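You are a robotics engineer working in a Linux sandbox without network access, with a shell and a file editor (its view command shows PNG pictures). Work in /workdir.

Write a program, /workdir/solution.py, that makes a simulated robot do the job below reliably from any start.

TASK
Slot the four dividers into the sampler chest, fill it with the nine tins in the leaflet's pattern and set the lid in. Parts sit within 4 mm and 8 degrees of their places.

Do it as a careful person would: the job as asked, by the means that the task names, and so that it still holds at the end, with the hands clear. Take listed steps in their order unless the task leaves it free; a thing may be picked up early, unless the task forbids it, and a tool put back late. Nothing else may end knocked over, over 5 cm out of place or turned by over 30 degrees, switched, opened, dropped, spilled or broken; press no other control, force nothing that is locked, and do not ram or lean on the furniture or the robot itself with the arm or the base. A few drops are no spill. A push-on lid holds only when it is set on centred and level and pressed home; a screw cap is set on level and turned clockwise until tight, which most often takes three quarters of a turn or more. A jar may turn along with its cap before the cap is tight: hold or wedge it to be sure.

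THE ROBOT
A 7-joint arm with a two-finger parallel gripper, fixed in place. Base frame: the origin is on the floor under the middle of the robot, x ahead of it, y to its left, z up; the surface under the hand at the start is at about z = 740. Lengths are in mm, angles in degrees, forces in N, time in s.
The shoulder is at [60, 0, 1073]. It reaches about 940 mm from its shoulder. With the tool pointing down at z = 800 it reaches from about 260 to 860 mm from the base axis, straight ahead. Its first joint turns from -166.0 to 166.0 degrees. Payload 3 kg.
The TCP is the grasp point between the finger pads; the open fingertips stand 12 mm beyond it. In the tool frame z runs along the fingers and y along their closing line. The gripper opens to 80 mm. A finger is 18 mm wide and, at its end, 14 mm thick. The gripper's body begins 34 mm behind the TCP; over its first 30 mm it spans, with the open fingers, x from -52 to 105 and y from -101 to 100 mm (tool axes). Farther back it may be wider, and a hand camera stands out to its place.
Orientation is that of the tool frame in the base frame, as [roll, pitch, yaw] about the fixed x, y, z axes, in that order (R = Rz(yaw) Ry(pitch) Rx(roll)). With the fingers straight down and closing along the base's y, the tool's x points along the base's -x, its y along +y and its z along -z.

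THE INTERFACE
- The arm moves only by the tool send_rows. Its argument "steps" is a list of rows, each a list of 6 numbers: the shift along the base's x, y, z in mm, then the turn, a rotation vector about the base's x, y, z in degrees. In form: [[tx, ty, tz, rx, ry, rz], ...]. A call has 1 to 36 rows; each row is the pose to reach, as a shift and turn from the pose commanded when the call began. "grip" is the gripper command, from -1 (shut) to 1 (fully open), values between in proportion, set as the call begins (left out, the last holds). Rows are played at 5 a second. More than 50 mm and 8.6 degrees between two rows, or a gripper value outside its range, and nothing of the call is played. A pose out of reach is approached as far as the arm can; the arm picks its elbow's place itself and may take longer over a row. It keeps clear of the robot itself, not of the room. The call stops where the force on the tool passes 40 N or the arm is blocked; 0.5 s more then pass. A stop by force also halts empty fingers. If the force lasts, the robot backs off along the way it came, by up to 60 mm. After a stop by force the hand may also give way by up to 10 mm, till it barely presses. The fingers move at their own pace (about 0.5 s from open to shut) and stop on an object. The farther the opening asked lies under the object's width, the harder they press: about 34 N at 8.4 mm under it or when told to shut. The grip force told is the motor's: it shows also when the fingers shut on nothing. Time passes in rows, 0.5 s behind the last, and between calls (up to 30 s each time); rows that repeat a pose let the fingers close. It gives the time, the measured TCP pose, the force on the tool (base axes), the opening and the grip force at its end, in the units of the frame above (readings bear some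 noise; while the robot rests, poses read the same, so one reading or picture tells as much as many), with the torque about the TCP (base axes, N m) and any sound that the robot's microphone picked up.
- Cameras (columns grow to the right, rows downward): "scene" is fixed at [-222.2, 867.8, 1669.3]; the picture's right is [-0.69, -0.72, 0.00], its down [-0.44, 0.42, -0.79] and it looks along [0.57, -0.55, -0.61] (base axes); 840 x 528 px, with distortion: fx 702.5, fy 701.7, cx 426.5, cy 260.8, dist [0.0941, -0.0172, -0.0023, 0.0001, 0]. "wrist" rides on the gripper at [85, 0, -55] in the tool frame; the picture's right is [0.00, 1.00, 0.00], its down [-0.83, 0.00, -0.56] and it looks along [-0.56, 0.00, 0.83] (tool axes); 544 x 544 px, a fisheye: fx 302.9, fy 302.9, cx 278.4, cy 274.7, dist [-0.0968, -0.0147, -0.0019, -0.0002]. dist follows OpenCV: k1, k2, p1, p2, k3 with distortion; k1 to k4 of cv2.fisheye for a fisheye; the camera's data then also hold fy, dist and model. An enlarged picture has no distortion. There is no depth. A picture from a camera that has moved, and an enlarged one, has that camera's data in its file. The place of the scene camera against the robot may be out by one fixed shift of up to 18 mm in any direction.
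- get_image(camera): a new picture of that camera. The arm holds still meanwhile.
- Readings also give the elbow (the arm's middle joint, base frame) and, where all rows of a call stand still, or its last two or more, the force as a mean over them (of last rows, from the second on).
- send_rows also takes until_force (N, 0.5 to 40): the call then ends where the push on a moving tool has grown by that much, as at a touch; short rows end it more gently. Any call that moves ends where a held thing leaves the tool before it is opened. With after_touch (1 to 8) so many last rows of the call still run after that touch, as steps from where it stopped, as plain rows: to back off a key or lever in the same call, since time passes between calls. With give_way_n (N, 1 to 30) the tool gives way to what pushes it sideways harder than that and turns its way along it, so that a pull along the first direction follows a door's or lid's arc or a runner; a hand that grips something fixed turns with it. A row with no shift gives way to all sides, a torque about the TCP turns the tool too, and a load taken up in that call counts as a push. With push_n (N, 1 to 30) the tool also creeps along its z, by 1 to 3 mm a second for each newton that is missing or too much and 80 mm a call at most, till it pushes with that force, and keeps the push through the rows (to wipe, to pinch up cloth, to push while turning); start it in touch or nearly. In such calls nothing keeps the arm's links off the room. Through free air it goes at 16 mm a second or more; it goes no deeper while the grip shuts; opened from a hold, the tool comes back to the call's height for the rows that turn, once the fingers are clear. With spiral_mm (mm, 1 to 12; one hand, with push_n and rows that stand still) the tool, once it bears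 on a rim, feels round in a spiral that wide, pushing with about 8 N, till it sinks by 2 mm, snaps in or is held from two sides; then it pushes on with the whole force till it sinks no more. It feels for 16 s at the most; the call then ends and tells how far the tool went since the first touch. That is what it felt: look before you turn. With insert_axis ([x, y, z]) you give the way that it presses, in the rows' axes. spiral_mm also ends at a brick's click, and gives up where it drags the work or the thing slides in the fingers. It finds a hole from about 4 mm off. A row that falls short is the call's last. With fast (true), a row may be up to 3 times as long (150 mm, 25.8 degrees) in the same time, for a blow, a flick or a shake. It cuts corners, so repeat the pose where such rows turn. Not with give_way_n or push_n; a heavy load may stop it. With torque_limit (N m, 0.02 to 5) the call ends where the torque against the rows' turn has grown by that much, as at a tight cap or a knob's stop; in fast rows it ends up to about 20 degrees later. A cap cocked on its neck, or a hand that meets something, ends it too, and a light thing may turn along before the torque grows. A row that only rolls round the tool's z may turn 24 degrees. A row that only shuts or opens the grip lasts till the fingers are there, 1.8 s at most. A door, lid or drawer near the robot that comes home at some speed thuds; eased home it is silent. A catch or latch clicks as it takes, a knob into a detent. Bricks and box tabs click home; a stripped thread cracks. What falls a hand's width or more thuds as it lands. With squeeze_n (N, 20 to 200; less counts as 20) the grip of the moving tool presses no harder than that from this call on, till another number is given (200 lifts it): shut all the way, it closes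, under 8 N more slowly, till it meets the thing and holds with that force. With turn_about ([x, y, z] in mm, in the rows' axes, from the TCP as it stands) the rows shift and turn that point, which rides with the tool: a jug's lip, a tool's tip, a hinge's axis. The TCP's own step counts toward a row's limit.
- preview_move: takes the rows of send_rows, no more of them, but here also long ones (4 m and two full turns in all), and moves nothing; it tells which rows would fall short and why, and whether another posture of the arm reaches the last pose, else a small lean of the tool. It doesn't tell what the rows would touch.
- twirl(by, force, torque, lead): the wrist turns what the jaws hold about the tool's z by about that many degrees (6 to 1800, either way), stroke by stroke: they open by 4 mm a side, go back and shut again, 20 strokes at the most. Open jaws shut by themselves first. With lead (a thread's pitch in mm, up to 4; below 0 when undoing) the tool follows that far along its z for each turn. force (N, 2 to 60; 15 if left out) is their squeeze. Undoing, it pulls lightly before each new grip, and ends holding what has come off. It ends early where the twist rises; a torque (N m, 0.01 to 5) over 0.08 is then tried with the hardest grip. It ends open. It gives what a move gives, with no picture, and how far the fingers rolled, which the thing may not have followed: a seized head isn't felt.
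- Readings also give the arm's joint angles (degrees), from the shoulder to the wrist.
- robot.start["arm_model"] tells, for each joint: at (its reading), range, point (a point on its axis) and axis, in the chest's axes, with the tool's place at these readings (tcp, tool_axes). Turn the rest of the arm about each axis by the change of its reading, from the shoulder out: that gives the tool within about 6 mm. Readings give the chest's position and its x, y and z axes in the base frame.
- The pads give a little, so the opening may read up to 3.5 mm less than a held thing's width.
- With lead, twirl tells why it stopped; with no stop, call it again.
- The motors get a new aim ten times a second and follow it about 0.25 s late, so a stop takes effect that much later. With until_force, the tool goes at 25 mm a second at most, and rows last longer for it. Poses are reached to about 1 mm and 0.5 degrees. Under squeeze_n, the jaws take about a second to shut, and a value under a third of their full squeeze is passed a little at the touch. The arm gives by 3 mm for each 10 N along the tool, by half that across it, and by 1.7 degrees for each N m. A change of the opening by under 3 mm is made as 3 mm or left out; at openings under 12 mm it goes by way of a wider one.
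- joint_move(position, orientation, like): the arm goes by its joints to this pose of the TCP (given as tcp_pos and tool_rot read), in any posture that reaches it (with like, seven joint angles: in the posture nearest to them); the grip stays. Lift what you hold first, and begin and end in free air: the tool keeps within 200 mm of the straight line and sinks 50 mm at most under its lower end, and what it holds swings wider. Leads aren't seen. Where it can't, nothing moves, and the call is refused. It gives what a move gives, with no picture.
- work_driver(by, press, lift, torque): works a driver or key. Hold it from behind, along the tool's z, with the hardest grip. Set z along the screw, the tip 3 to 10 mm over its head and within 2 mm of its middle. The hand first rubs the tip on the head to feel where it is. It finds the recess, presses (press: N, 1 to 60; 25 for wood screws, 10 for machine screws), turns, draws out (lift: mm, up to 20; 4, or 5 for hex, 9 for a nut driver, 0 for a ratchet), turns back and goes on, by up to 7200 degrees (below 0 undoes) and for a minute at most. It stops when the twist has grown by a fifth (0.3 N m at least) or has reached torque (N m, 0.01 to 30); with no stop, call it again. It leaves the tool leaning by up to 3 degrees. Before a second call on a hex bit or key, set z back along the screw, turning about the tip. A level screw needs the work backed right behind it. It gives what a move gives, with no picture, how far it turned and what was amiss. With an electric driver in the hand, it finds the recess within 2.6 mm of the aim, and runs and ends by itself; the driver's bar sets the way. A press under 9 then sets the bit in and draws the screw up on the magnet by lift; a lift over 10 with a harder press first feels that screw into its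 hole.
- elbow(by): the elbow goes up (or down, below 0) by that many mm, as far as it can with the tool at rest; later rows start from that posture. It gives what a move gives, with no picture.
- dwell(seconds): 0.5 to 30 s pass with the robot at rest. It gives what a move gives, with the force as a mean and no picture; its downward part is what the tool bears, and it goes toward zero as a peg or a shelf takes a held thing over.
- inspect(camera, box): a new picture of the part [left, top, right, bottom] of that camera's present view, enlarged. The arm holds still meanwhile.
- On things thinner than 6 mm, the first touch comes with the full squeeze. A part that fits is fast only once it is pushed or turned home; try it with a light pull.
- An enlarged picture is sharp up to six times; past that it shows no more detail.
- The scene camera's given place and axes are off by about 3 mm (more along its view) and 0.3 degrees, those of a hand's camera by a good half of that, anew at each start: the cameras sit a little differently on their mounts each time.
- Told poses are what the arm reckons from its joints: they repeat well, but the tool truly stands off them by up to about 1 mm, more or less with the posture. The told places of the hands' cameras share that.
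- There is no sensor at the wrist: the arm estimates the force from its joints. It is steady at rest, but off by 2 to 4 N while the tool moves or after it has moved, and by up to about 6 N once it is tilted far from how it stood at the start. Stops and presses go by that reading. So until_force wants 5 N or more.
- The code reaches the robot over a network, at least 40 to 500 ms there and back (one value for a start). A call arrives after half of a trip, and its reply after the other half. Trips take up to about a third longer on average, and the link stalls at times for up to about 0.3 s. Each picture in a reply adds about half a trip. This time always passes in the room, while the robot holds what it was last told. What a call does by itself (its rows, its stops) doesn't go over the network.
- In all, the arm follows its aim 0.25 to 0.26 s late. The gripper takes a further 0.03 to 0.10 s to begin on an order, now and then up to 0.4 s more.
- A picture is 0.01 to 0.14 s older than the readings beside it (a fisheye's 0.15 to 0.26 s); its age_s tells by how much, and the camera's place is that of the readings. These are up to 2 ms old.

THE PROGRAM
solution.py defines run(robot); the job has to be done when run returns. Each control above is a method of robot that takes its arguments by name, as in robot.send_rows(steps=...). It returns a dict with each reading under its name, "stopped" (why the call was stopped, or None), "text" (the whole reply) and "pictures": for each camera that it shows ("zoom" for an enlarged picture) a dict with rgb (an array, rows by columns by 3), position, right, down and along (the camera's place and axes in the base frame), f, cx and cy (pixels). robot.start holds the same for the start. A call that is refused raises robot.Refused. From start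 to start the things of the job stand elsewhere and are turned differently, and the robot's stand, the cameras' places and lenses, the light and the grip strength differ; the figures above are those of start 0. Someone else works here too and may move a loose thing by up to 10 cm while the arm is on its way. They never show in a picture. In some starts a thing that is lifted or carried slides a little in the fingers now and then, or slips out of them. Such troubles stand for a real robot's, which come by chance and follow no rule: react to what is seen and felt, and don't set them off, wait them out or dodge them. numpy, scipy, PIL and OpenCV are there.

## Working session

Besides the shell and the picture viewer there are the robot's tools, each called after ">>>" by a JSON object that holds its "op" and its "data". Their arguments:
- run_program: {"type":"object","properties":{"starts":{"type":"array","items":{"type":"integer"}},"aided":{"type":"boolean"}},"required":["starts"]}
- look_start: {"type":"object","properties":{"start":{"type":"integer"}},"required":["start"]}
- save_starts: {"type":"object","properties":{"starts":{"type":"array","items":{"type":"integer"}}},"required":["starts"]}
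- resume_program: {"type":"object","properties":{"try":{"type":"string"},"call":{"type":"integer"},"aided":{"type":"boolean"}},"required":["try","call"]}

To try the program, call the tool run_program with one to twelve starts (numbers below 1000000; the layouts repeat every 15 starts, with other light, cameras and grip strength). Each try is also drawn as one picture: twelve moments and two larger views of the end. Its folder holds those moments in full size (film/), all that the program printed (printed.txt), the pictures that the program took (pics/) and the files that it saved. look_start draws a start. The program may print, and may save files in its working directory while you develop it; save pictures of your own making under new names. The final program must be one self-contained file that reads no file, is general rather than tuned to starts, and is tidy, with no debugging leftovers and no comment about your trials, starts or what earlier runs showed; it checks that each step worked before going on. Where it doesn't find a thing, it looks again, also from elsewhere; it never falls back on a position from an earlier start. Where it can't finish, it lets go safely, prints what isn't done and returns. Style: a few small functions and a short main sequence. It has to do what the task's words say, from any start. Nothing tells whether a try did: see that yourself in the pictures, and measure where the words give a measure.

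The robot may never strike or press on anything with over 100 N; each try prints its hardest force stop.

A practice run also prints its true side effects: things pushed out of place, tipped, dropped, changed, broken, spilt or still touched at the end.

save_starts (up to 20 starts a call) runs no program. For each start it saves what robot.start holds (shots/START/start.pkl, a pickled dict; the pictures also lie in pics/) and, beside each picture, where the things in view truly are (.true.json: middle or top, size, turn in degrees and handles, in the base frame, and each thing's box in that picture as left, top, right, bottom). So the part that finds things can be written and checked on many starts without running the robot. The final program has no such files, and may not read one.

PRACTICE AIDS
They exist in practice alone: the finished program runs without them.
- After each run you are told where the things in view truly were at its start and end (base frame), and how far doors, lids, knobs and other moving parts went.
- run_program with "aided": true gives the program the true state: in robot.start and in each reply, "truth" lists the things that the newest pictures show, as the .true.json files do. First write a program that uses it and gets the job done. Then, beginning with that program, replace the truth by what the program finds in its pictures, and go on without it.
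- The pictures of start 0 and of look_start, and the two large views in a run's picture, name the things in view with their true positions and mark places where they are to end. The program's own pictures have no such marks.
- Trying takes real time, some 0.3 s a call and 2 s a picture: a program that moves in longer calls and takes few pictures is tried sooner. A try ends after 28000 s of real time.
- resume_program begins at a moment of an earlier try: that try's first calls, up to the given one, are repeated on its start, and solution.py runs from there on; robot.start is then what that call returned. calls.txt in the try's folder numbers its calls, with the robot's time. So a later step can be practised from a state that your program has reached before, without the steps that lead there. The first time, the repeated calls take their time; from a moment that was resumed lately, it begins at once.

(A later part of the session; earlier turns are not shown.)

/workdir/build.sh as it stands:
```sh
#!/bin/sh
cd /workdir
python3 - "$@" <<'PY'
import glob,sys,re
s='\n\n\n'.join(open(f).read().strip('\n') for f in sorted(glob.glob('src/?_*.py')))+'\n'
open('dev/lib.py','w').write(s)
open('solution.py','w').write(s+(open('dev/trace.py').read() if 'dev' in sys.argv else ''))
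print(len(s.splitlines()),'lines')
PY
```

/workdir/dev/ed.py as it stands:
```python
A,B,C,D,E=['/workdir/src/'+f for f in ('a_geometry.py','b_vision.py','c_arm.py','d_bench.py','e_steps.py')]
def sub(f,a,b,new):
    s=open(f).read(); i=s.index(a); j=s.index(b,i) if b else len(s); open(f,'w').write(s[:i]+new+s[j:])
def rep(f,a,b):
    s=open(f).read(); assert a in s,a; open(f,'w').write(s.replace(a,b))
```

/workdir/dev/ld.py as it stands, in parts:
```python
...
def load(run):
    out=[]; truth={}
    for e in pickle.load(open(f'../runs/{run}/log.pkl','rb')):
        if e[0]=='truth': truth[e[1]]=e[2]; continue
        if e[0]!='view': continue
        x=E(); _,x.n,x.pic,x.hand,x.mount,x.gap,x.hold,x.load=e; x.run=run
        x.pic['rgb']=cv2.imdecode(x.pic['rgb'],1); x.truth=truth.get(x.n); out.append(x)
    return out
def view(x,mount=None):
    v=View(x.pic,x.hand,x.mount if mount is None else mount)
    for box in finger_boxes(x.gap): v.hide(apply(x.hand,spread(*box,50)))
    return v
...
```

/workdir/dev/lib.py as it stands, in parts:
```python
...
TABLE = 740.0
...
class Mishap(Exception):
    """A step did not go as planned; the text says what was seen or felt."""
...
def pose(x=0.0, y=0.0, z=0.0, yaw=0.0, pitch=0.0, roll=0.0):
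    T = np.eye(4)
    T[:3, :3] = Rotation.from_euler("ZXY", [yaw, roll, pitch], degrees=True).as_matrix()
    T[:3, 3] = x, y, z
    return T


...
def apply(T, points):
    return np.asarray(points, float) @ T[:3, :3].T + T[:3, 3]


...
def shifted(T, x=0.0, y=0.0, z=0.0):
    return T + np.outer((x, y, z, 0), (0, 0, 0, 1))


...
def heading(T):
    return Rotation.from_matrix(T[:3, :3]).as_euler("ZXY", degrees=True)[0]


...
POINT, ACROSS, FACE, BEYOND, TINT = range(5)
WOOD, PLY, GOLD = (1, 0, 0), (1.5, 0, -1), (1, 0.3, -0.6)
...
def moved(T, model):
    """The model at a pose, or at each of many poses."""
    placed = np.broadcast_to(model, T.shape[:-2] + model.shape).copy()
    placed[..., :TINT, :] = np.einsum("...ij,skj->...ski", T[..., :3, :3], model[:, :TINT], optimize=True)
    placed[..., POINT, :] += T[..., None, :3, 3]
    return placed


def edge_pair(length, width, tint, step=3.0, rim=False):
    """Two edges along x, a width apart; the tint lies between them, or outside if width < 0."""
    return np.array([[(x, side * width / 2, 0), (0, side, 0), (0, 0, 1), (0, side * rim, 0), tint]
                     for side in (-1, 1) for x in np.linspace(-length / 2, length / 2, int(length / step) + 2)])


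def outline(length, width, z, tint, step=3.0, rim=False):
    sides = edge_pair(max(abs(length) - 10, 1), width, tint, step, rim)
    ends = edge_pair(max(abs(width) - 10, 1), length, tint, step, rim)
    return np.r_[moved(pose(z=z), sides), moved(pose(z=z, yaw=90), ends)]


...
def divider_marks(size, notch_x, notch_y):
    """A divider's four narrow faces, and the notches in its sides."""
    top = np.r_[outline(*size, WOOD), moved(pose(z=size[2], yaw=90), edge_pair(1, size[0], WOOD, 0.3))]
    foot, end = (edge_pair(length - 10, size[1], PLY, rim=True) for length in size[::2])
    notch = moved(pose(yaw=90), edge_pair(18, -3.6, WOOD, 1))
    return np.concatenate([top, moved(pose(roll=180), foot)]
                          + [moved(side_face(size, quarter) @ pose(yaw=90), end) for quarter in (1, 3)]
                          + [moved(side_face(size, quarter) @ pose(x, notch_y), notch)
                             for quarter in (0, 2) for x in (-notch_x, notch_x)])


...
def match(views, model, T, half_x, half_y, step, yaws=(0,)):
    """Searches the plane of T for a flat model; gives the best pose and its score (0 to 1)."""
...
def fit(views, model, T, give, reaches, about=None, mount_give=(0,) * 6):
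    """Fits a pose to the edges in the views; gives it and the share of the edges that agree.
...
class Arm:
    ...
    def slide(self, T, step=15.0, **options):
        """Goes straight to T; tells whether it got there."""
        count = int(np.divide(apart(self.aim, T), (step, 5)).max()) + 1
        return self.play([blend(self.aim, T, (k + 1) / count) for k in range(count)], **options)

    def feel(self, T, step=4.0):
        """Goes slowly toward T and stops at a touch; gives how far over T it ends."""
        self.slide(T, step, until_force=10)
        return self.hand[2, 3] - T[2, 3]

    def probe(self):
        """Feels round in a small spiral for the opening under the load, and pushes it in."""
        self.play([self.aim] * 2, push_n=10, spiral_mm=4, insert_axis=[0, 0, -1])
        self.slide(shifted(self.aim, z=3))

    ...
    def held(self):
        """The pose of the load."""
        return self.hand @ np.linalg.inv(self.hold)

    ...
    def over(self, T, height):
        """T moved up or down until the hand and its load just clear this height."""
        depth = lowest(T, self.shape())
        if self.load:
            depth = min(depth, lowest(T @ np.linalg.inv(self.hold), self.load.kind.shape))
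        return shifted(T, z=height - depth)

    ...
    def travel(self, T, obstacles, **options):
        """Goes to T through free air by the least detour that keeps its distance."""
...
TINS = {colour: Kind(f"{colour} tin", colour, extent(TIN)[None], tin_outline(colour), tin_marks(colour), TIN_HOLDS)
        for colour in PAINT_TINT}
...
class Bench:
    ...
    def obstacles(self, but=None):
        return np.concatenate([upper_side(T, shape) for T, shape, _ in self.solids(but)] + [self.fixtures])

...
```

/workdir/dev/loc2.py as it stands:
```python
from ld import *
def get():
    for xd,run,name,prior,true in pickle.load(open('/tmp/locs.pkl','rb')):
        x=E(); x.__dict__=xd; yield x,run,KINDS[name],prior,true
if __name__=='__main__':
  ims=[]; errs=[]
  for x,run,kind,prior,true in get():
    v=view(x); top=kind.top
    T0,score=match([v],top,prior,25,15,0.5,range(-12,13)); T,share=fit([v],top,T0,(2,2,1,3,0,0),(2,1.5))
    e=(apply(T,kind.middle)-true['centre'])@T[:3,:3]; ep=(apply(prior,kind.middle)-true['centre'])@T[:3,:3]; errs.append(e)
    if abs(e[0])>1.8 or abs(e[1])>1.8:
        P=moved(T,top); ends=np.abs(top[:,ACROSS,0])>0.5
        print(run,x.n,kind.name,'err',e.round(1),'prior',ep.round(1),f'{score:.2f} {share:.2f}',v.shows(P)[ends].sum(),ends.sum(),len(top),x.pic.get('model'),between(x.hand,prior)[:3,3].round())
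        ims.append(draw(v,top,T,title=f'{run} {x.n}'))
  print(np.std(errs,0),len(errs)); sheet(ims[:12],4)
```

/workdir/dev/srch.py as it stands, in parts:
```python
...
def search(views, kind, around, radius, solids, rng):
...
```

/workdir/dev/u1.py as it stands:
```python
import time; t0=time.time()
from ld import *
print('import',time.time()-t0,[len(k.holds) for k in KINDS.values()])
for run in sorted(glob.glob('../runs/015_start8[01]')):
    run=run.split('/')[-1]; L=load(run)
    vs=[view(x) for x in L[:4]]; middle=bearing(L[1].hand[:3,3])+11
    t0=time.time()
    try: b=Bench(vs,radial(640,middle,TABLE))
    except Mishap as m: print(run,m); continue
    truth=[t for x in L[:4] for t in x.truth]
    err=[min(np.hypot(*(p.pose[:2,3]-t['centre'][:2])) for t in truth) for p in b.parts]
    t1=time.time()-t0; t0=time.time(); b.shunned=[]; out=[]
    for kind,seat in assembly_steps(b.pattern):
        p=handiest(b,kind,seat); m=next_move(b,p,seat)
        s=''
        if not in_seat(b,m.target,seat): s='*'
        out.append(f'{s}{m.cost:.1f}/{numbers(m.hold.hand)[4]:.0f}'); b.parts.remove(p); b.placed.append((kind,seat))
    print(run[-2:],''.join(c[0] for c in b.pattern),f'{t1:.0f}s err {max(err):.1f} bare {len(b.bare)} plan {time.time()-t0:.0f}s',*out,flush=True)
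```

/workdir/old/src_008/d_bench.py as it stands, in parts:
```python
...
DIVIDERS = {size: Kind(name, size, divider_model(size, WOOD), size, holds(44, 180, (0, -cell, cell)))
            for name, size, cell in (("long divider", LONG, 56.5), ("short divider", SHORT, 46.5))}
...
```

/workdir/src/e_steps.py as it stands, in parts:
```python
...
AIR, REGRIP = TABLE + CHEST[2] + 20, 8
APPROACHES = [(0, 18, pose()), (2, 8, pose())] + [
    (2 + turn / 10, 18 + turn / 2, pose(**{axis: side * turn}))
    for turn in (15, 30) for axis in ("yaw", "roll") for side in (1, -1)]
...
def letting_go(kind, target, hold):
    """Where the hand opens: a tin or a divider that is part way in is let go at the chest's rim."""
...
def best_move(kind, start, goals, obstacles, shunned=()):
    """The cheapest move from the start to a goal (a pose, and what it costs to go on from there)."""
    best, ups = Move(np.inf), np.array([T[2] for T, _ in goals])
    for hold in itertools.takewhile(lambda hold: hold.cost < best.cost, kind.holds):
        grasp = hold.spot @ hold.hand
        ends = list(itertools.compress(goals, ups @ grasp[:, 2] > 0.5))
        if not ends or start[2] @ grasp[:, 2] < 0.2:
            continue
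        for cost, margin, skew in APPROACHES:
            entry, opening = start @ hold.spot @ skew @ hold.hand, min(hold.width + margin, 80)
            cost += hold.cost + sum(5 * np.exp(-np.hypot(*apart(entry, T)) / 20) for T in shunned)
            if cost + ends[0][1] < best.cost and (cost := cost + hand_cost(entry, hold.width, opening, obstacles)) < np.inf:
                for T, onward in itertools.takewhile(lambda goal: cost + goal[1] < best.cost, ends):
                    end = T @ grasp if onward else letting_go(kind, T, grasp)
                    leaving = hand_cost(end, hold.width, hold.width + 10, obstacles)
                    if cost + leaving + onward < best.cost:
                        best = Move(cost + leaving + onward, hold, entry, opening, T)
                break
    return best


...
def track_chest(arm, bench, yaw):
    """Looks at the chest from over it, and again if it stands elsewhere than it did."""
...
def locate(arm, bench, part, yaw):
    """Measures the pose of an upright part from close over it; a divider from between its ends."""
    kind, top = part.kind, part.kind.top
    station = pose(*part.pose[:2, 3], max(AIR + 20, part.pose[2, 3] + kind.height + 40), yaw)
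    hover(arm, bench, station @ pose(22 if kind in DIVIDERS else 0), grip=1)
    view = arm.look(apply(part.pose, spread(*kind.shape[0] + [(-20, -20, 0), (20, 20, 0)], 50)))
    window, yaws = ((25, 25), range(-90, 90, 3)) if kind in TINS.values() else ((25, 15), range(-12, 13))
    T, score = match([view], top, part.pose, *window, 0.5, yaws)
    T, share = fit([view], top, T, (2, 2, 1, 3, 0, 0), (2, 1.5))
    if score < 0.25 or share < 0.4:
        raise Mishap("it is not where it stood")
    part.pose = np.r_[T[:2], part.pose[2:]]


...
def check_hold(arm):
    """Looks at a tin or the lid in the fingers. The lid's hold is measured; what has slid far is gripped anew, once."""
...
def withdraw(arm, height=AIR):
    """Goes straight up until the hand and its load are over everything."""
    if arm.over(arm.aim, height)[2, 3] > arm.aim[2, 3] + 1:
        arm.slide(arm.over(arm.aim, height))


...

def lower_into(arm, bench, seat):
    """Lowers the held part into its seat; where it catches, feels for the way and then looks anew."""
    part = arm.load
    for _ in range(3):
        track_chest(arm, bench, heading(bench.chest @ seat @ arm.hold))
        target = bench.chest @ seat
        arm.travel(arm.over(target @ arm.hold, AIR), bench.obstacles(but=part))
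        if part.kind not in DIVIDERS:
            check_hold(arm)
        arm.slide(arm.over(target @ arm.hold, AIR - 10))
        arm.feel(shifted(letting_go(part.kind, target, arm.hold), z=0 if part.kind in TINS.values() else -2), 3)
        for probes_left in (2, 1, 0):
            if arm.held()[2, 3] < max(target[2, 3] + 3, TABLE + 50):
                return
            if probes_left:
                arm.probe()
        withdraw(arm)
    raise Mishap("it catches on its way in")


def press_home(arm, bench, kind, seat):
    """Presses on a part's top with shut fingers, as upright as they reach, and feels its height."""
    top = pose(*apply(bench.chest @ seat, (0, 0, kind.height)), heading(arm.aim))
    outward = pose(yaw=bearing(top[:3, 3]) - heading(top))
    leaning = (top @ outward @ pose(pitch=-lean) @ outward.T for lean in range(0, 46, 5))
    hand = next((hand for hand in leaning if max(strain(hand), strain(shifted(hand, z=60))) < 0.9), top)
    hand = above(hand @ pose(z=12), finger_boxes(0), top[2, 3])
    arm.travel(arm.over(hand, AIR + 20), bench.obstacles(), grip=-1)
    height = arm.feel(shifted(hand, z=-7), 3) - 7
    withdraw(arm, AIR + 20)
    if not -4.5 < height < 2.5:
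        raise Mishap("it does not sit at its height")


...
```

View /tmp/a.png

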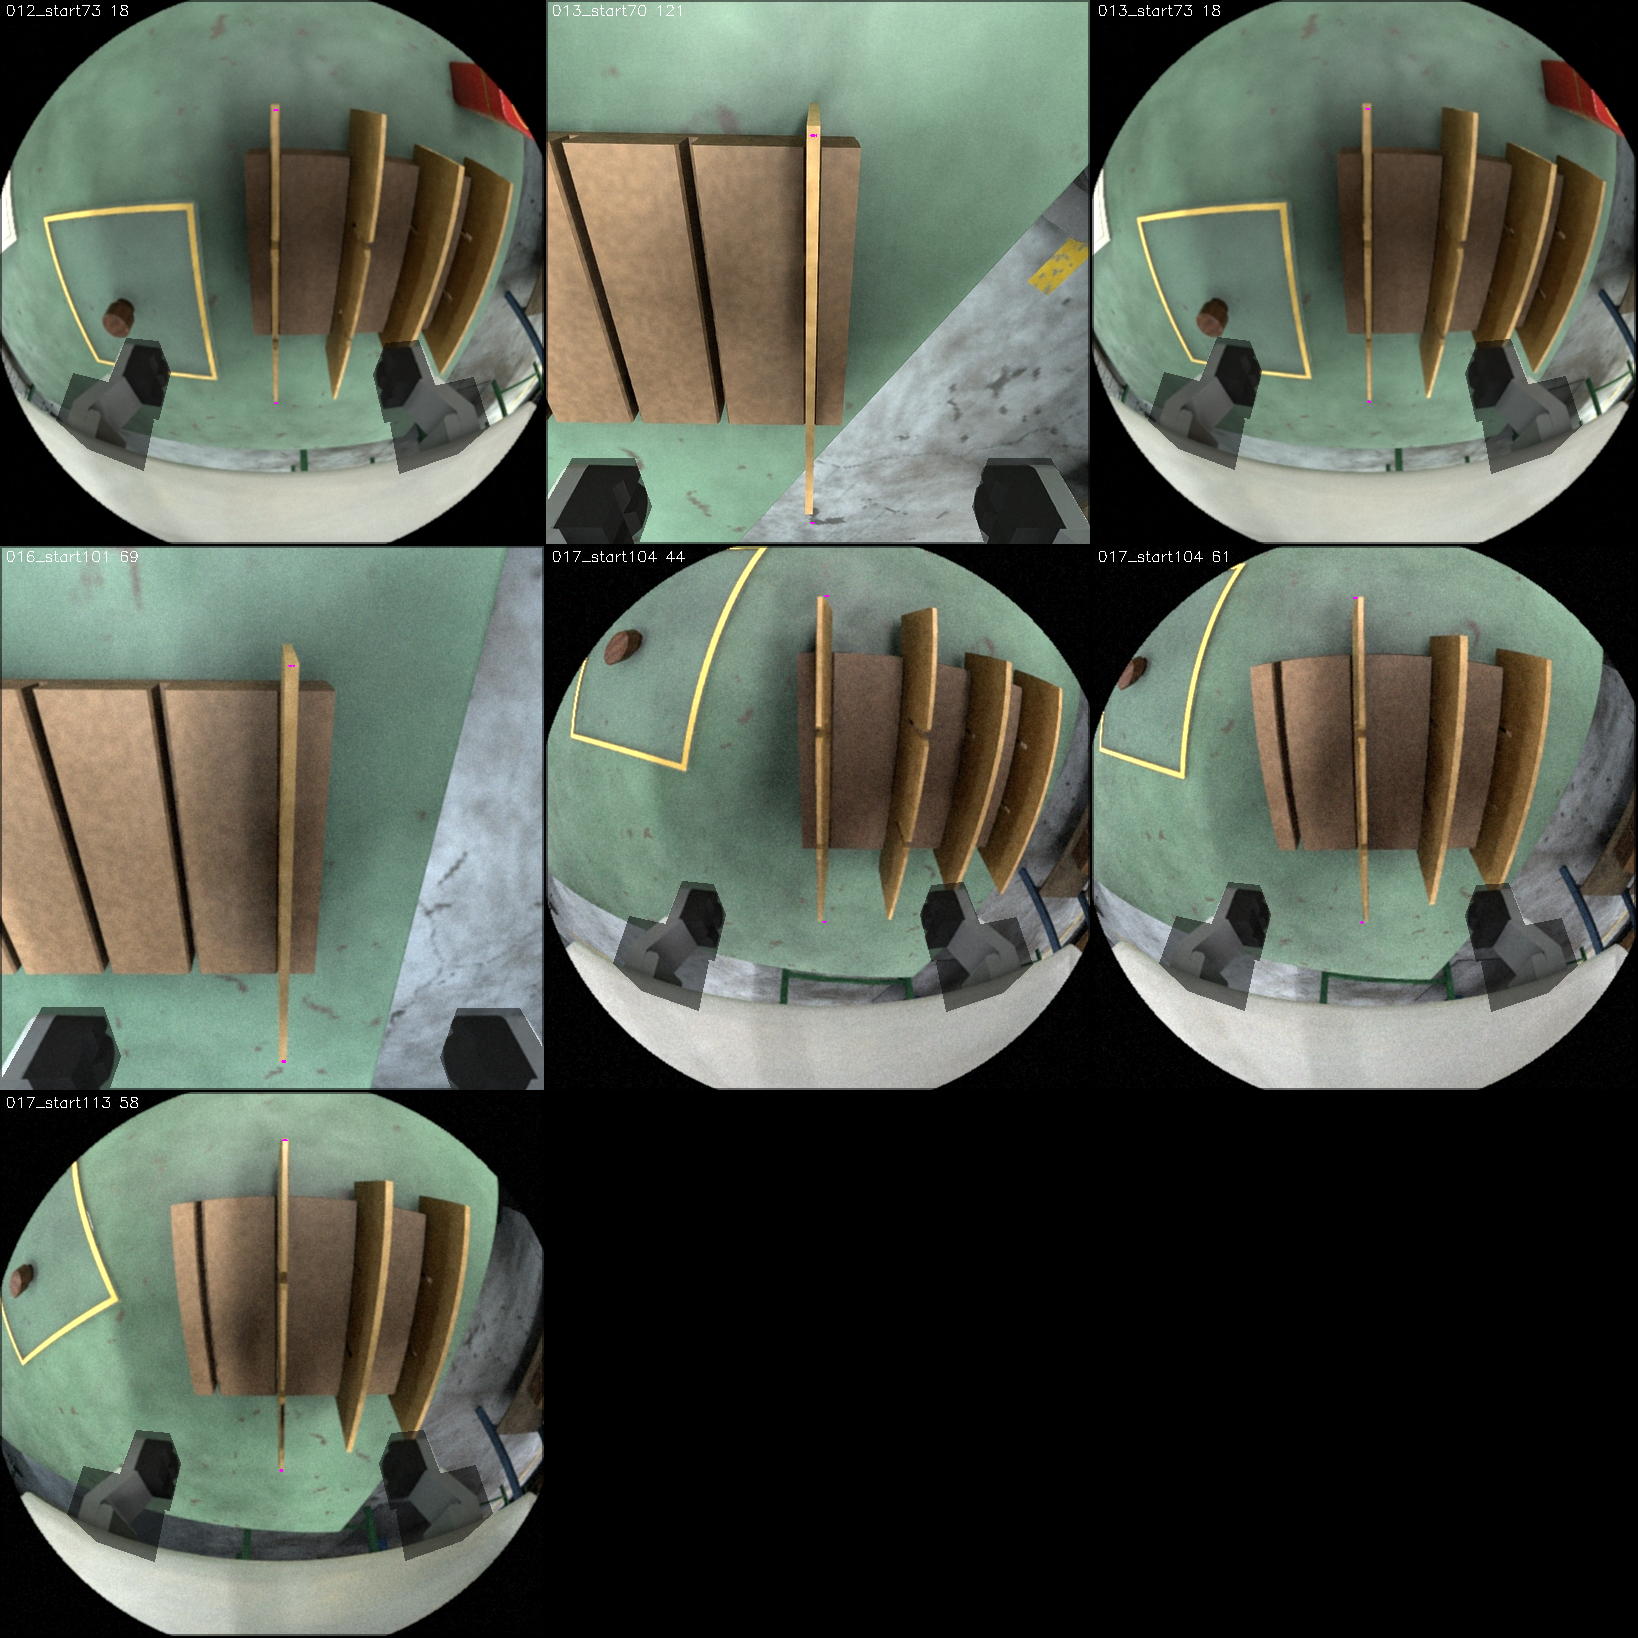

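```bash
cd /workdir/dev; cat > loc4.py <<'EOF'
from loc2 import *
C=[]
for x,run,kind,prior,true in get():
    ep=(apply(prior,kind.middle)-true['centre'])
    if abs(ep[2])>1.5 or np.linalg.norm(ep)>20 or true.get('tilt',0)>8: continue
    v=view(x); T0,score=match([v],kind.top,prior,25,15,0.5,range(-12,13)); T,share=fit([v],kind.top,T0,(2,2,1,3,0,0),(2,1.5))
    C.append((x,run,kind,prior,true,v,T))
print(len(C))
for tint in (None,WOOD,PLY,(1,-1,0),(2,-1,-1),(2,0,-2)):
    errs=[]; bad=[]; sc=[]
    for x,run,kind,prior,true,v,T in C:
        top=kind.top.copy(); m=np.abs(top[:,ACROSS,0])>.5
        if tint is not None:
            top[m,TINT]=tint
            T,s=match([v],top[m],T,25,0.3,0.5); sc.append(s)
            T,share=fit([v],top,T,(2,2,1,3,0,0),(2,1.5))
        e=(apply(T,kind.middle)-true['centre'])@T[:3,:3]; errs.append(e[0])
        if abs(e[0])>1.8: bad.append((run[-3:],x.n,round(float(e[0]),1)))
    print(tint,np.median(np.abs(errs)).round(2),np.percentile(sc or [0],[0,5,50]),bad)
EOF
python3 loc4.py
```

```text
142
None 0.58 [0. 0. 0.] [('t73', 18, 2.4), ('t70', 18, 1.9), ('t73', 18, 2.2), ('101', 69, 4.2), ('113', 58, -14.8)]
(1, 0, 0) 0.61 [0.41 0.59 0.7 ] [('t70', 18, 1.8), ('t73', 18, 2.4), ('t70', 18, 1.9), ('t73', 18, 2.2), ('101', 69, 4.2)]
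(1.5, 0, -1) 0.63 [0.45 0.54 0.72] [('t70', 18, 1.8), ('t73', 18, 2.4), ('t70', 18, 2.0), ('t70', 95, 1.8), ('t73', 18, 2.3)]
(1, -1, 0) 0.67 [0.33 0.44 0.57] [('t70', 18, 1.9), ('t73', 18, 2.5), ('t70', 18, 2.1), ('t70', 301, 3.7), ('t73', 18, 2.4), ('101', 69, 4.3)]
(2, -1, -1) 0.65 [0.45 0.51 0.72] [('t70', 18, 1.9), ('t73', 18, 2.5), ('t70', 18, 2.1), ('t70', 95, 1.9), ('t73', 18, 2.4), ('102', 69, 1.8)]
(2, 0, -2) 0.68 [0.46 0.49 0.75] [('t70', 18, 1.9), ('t73', 18, 2.5), ('t70', 18, 2.0), ('t70', 78, 2.5), ('t73', 18, 2.4), ('t73', 184, 1.9), ('t81', 79, 5.3), ('t90', 52, 2.0), ('t97', 52, 3.4), ('102', 18, 1.9), ('102', 69, 1.8)]
```

```bash
cd /workdir/dev; cat > lw.py <<'EOF'
import glob,re,sys
for d in sorted(glob.glob('../runs/'+sys.argv[1])):
    lines=open(d+'/trace.txt').read().split('\n'); out=[]
    for i,l in enumerate(lines):
        if l.startswith('lower_into'):
            name=[m for m in lines[:i] if m.startswith('install')][-1]
            if sys.argv[2] not in name: continue
            s=name.split()[1][0]+':'
            for m in lines[i+1:]:
                if m.startswith(('press_home','find_again','put_aside','locate')) or 'MISHAP' in m: break
                if 'until_force' in m or 'spiral' in m and 'rows' in m:
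                    z=re.search(r'-> \[(.*?)\]',m)[1].split(',')[2]; s+=('P' if 'spiral' in m else 'T' if 'TOUCH' in m else '')+z.strip()+' '
            out.append(s)
    print(d[8:],' '.join(out))
EOF
python3 lw.py '01[0-7]*' divider
```

```text
010_start31 l:789.7  l:788.9  s:T789.6  s:789.3 
010_start33 l:788.9  l:789.1  s:788.6  s:788.5 
010_start36 l:789.4  l:789.7  s:789.6  s:788.8 
010_start40 l:788.7  l:T789.2  s:789.0  s:789.1 
011_start60 l:
011_start62 l:
011_start64 
011_start65 l:
011_start67 l:
011_start69 l:
012_start70 l:788.8 
012_start71 l:788.9  l:
012_start72 l:789.4  l:788.5  s:789.2  s:789.5 
012_start73 
012_start74 
012_start76 l:789.3  l:788.6 
013_start70 l:789.1  l:789.1  s:788.8  s:T853.9 T853.3 T851.8 T851.2  s:788.8 
013_start71 l:789.1  l:
013_start73 l:789.5  l: l:789.6  s:789.3  s:
013_start74 l:789.2  l:789.2  s:789.0  s: s:T814.9 T814.9 T815.3 T851.0  s:T815.1 T814.9 T815.4 T815.2 
013_start76 l:788.6  l:789.5  s:789.5  s: s:788.8 
014_start75 l:788.4  l:T849.3 P789.1  s:788.6  s:T846.8 P786.7 
014_start76 l:T849.9 P788.8  l:789.1  s:788.7  s:804.0 
015_start76 l:789.4  l: l:T858.3 P855.6 P795.7  s:
015_start77 l:
015_start78 l: l:827.5  l:789.1  s:T788.9  s:789.0 
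015_start79 l: l:827.8  l: l:789.1 
015_start80 l:788.9  l:789.1  s: s:823.7  s:788.7 
015_start81 l: l:790.0  l:788.8  s:788.7  s: s:824.2 
016_start100 l:789.3  l:788.7  s:788.7  s:789.0 
016_start101 l:788.9  l:788.5  s:788.4  s:T830.0  s:T831.1 
016_start90 l:789.1  l:788.6  s:789.4  s:789.2 
016_start91 l:788.8  l:788.8  s:789.0  s:804.2 
016_start92 l:788.8  l:788.5  s:788.7  s:788.5 
016_start93 l:789.1  l:789.0  s:789.3  s:788.9 
016_start94 l:788.9  l:789.2  s:789.4  s:788.9 
016_start95 l:789.0  l:788.5  s:788.5  s:788.6 
016_start96 l:788.9  l:789.1  s:789.2  s:789.0 
016_start97 l:789.0  l:789.3  s:788.3  s:789.2 
016_start98 l:789.1  l:789.2  s:788.7  s:789.9 
016_start99 l:789.6  l:788.8  s:789.1  s:788.3 
017_start102 l:788.7  l:789.3  s:789.8  s: s:788.9 
017_start103 l: l:821.4  l:T789.3  s:
017_start104 l:788.4  l:789.0  s: s:788.8  s:788.6 
017_start106 l:
017_start107 l: l:788.9  l:
017_start113 l:791.9  l:T812.6  l:
```

```bash
cd /workdir/dev; python3 lw.py '01[06]*' tin | sed 's/\.[0-9] / /g'; python3 lw.py '01[06]*' lid | tr '\n' ' '
```

```text
010_start31 y:826  r:828  g:829  r:826  y:827  r:828  g:826  r:839  y:827 
010_start33 y:827  r:826  g:826  r:826  y:826  r:826  g:827  r:826  y:829 
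010_start36 y:826  r:826  g:826  r:826  y:827  r:826  g:826  r:826  y:828 
010_start40 y:826  r:827  g:826  r:826  y:826  r:826  g:826  r:826  y:828 
016_start100 y:826  r:826  g:826  r:827  y:826  r:826  g:826  r:826  y:828 
016_start101 y:826  r:826  g:826  r:827  y:826  r:826  g:826  r:826  y:828 
016_start90 y:827  r:826  g:826  r:826  y:826  r:828  g:T845 P840 P833  g:T858 P826  r:826  y:826 
016_start91 y:826  r:827  g:828  r:827  y:826  r:827  g:826  r:835  y:827 
016_start92 y:826  r:826  g:826  r:826  y:826  r:826  g:827  r:826  y:826 
016_start93 y:826  r:826  g:826  r:826  y:826  r:826  g:826  r:826  y:829 
016_start94 y:826  r:826  g:826  r: r:826  y:826  r:828  g:T844 P835  g:826  r:826  y:826 
016_start95 y:826  r:826  g:825  r:826  y:826  r:T843 P829  r:826  g:828  r:826  y:826 
016_start96 y:826  r:826  g:826  r: r:826  y:826  r:825  g:826  r:826  y:T858 P852 P840 
016_start97 y:826  r:826  g:826  r:826  y:826  r:826  g:826  r:T847 P814  y:826 
016_start98 y:826  r:826  g:826  r:826  y:826  r:826  g:826  r: r:836  y:826 
016_start99 y:826  r:827  g:826  r:826  y:826  r:826  g:826  r:827  y:826 
010_start31 l:837.4  010_start33 l:826.9  010_start36 l:829.6  010_start40 l:829.3  016_start100 l:830.0  016_start101 l:829.1  016_start90 l:828.8  016_start91 l:838.0  016_start92 l:829.3  016_start93 l:826.6  016_start94 l:828.6  016_start95 l:826.9  016_start96 l:830.3  016_start97 l:828.7  016_start98 l:834.2  016_start99 l:830.1  
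```

```bash
cd /workdir; PYTHONPATH=dev python3 - <<'EOF'
from ed import *
rep(B,'''    top = np.r_[outline(*size, WOOD), moved(pose(z=size[2], yaw=90), edge_pair(1, size[0], WOOD, 0.3))]
    foot, end = (edge_pair(length - 10, size[1], PLY, rim=True) for length in size[::2])
    notch = moved(pose(yaw=90), edge_pair(18, -3.6, WOOD, 1))
    return np.concatenate([top, moved(pose(roll=180), foot)]
''','''    top = np.r_[edge_pair(size[0] - 10, size[1], WOOD), moved(pose(yaw=90), edge_pair(1, size[0], PLY, 0.2))]
    foot, end = (edge_pair(length - 10, size[1], PLY, rim=True) for length in size[::2])
    notch = moved(pose(yaw=90), edge_pair(18, -3.6, WOOD, 1))
    return np.concatenate([moved(pose(z=size[2]), top), moved(pose(roll=180), foot)]
''')
rep(E,'''    T, share = fit([view], top, T, (2, 2, 1, 3, 0, 0), (2, 1.5))
    if score < 0.25''','''    if kind in DIVIDERS and score > 0.25:
        T, score = match([view], top[np.abs(top[:, ACROSS, 0]) > 0.5], T, 25, 0.3, 0.5)
    T, share = fit([view], top, T, (2, 2, 1, 3, 0, 0), (2, 1.5))
    if score < 0.25''')
sub(E,'def lower_into','def press_home','''def lower_into(arm, bench, seat):
    """Lowers the held part into its seat, feeling for the way where it catches."""
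    part, tin = arm.load, arm.load.kind in TINS.values()
    track_chest(arm, bench, heading(bench.chest @ seat @ arm.hold))
    target = bench.chest @ seat
    arm.travel(arm.over(target @ arm.hold, AIR), bench.obstacles(but=part))
    if part.kind not in DIVIDERS:
        check_hold(arm)
    arm.slide(arm.over(target @ arm.hold, AIR - 10))
    end = letting_go(part.kind, target, arm.hold)
    arm.feel(end if tin else shifted(end, z=-2), 3)
    for probes_left in (2, 1, 0):
        if arm.hand[2, 3] < end[2, 3] + 3 or (tin and arm.held()[2, 3] < TABLE + 50):
            return
        if probes_left:
            arm.probe()
    withdraw(arm, AIR + 40)
    raise Mishap("it catches on its way in")


''')
rep(E,'''        for cost, margin, skew in APPROACHES:
''','''        for cost, margin, skew in APPROACHES[:2] if hold.width > 50 else APPROACHES:
''')
EOF
./build.sh dev; cd dev; cat > loc4.py <<'EOF'
from loc2 import *
errs=[]
for x,run,kind,prior,true in get():
    v=view(x); top=kind.top; T,s0=match([v],top,prior,25,15,0.5,range(-12,13)); T,s=match([v], top[np.abs(top[:, ACROSS, 0]) > 0.5], T, 25, 0.3, 0.5)
    T,share=fit([v],top,T,(2,2,1,3,0,0),(2,1.5))
    e=(apply(T,kind.middle)-true['centre'])@T[:3,:3]; ok=min(s,s0)>.25 and share>.4
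    if abs(e[0])>1.8 or abs(e[1])>1.8 or not ok: print(run,x.n,e.round(1),f'{s0:.2f} {s:.2f} {share:.2f}',ok)
    else: errs.append([*e,s0,s,share])
print(np.percentile(errs,[0,5,50,95,100],axis=0))
EOF
python3 loc4.py; python3 u1.py | tail -20
```

```text
1295 lines
011_start64 174 [120.3 -92.4  14.7] 0.31 0.56 0.42 True
011_start64 203 [ 1.3 23.4 25. ] 0.30 0.45 0.38 False
011_start67 142 [  9.9 -26.4  25. ] 0.33 0.50 0.40 True
012_start73 18 [2.4 0.2 0.4] 0.80 0.74 0.97 True
013_start70 18 [ 1.9 -0.2  0.5] 0.73 0.66 0.74 True
013_start70 78 [ 1.3 -2.3  0.6] 0.72 0.68 0.82 True
013_start70 121 [-6.2 -0.9  3.9] 0.78 0.78 0.93 True
013_start70 158 [ -6.6 -24.6  25.2] 0.33 0.75 0.46 True
013_start70 219 [  3.5 -25.   25. ] 0.25 0.43 0.33 False
013_start71 172 [-0.1 25.5 25. ] 0.31 0.44 0.37 False
013_start71 227 [-0.1 25.9 25. ] 0.33 0.39 0.37 False
013_start71 283 [ 552.6 -232.6   -5. ] 0.16 0.11 0.16 False
013_start73 18 [2.3 0.1 0.4] 0.82 0.75 0.98 True
013_start73 316 [ -2.2 -25.8  25. ] 0.28 0.48 0.36 False
013_start73 397 [ -3.5 -24.3  25. ] 0.34 0.47 0.36 False
013_start73 453 [-4.2 24.8 25. ] 0.30 0.38 0.37 False
013_start74 104 [0.4 2.1 0.4] 0.76 0.70 0.79 True
013_start74 210 [ -4.  -24.7  24.9] 0.32 0.51 0.42 True
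013_start74 291 [-4.2 24.7 25. ] 0.32 0.50 0.42 True
013_start76 214 [  3.9 -24.6  25. ] 0.29 0.48 0.35 False
015_start76 363 [-0.2 -2.1  0.5] 0.58 0.62 0.71 True
015_start79 87 [-17.9  30.1  -0. ] 0.16 0.33 0.24 False
015_start79 212 [-102.4   -2.8   -1. ] 0.25 0.17 0.25 False
017_start104 44 [ 0.2 -2.7  0.2] 0.78 0.71 0.81 True
017_start104 61 [ 0.7 -2.   0.1] 0.76 0.67 0.56 True
017_start113 446 [19.9 44.4 -5. ] 0.49 0.50 0.41 True
[[-1.55 -1.6  -0.53  0.46  0.42  0.51]
 [-0.96 -1.04 -0.09  0.65  0.5   0.7 ]
 [ 0.34  0.05  0.41  0.78  0.69  0.9 ]
 [ 1.42  1.1   0.6   0.84  0.77  0.99]
 [ 1.76  1.49  0.64  0.86  0.79  1.  ]]
import 0.8058285713195801 [1592, 1596, 2448, 2448, 2448, 220]
80 yrgryrgry 4s err 5.0 bare 2231 plan 1s 2.2/0 2.2/0 2.3/0 1.9/0 1.4/0 1.2/0 0.9/0 1.2/0 0.8/0 1.1/0 2.2/12 1.6/0 1.5/0 1.6/12
81 yrgryrgry 4s err 3.1 bare 1572 plan 2s 2.3/0 2.3/0 2.4/0 2.1/0 1.1/0 1.1/0 1.2/0 0.9/0 1.2/0 1.1/0 1.3/0 1.4/0 10.3/-22 3.1/30
```

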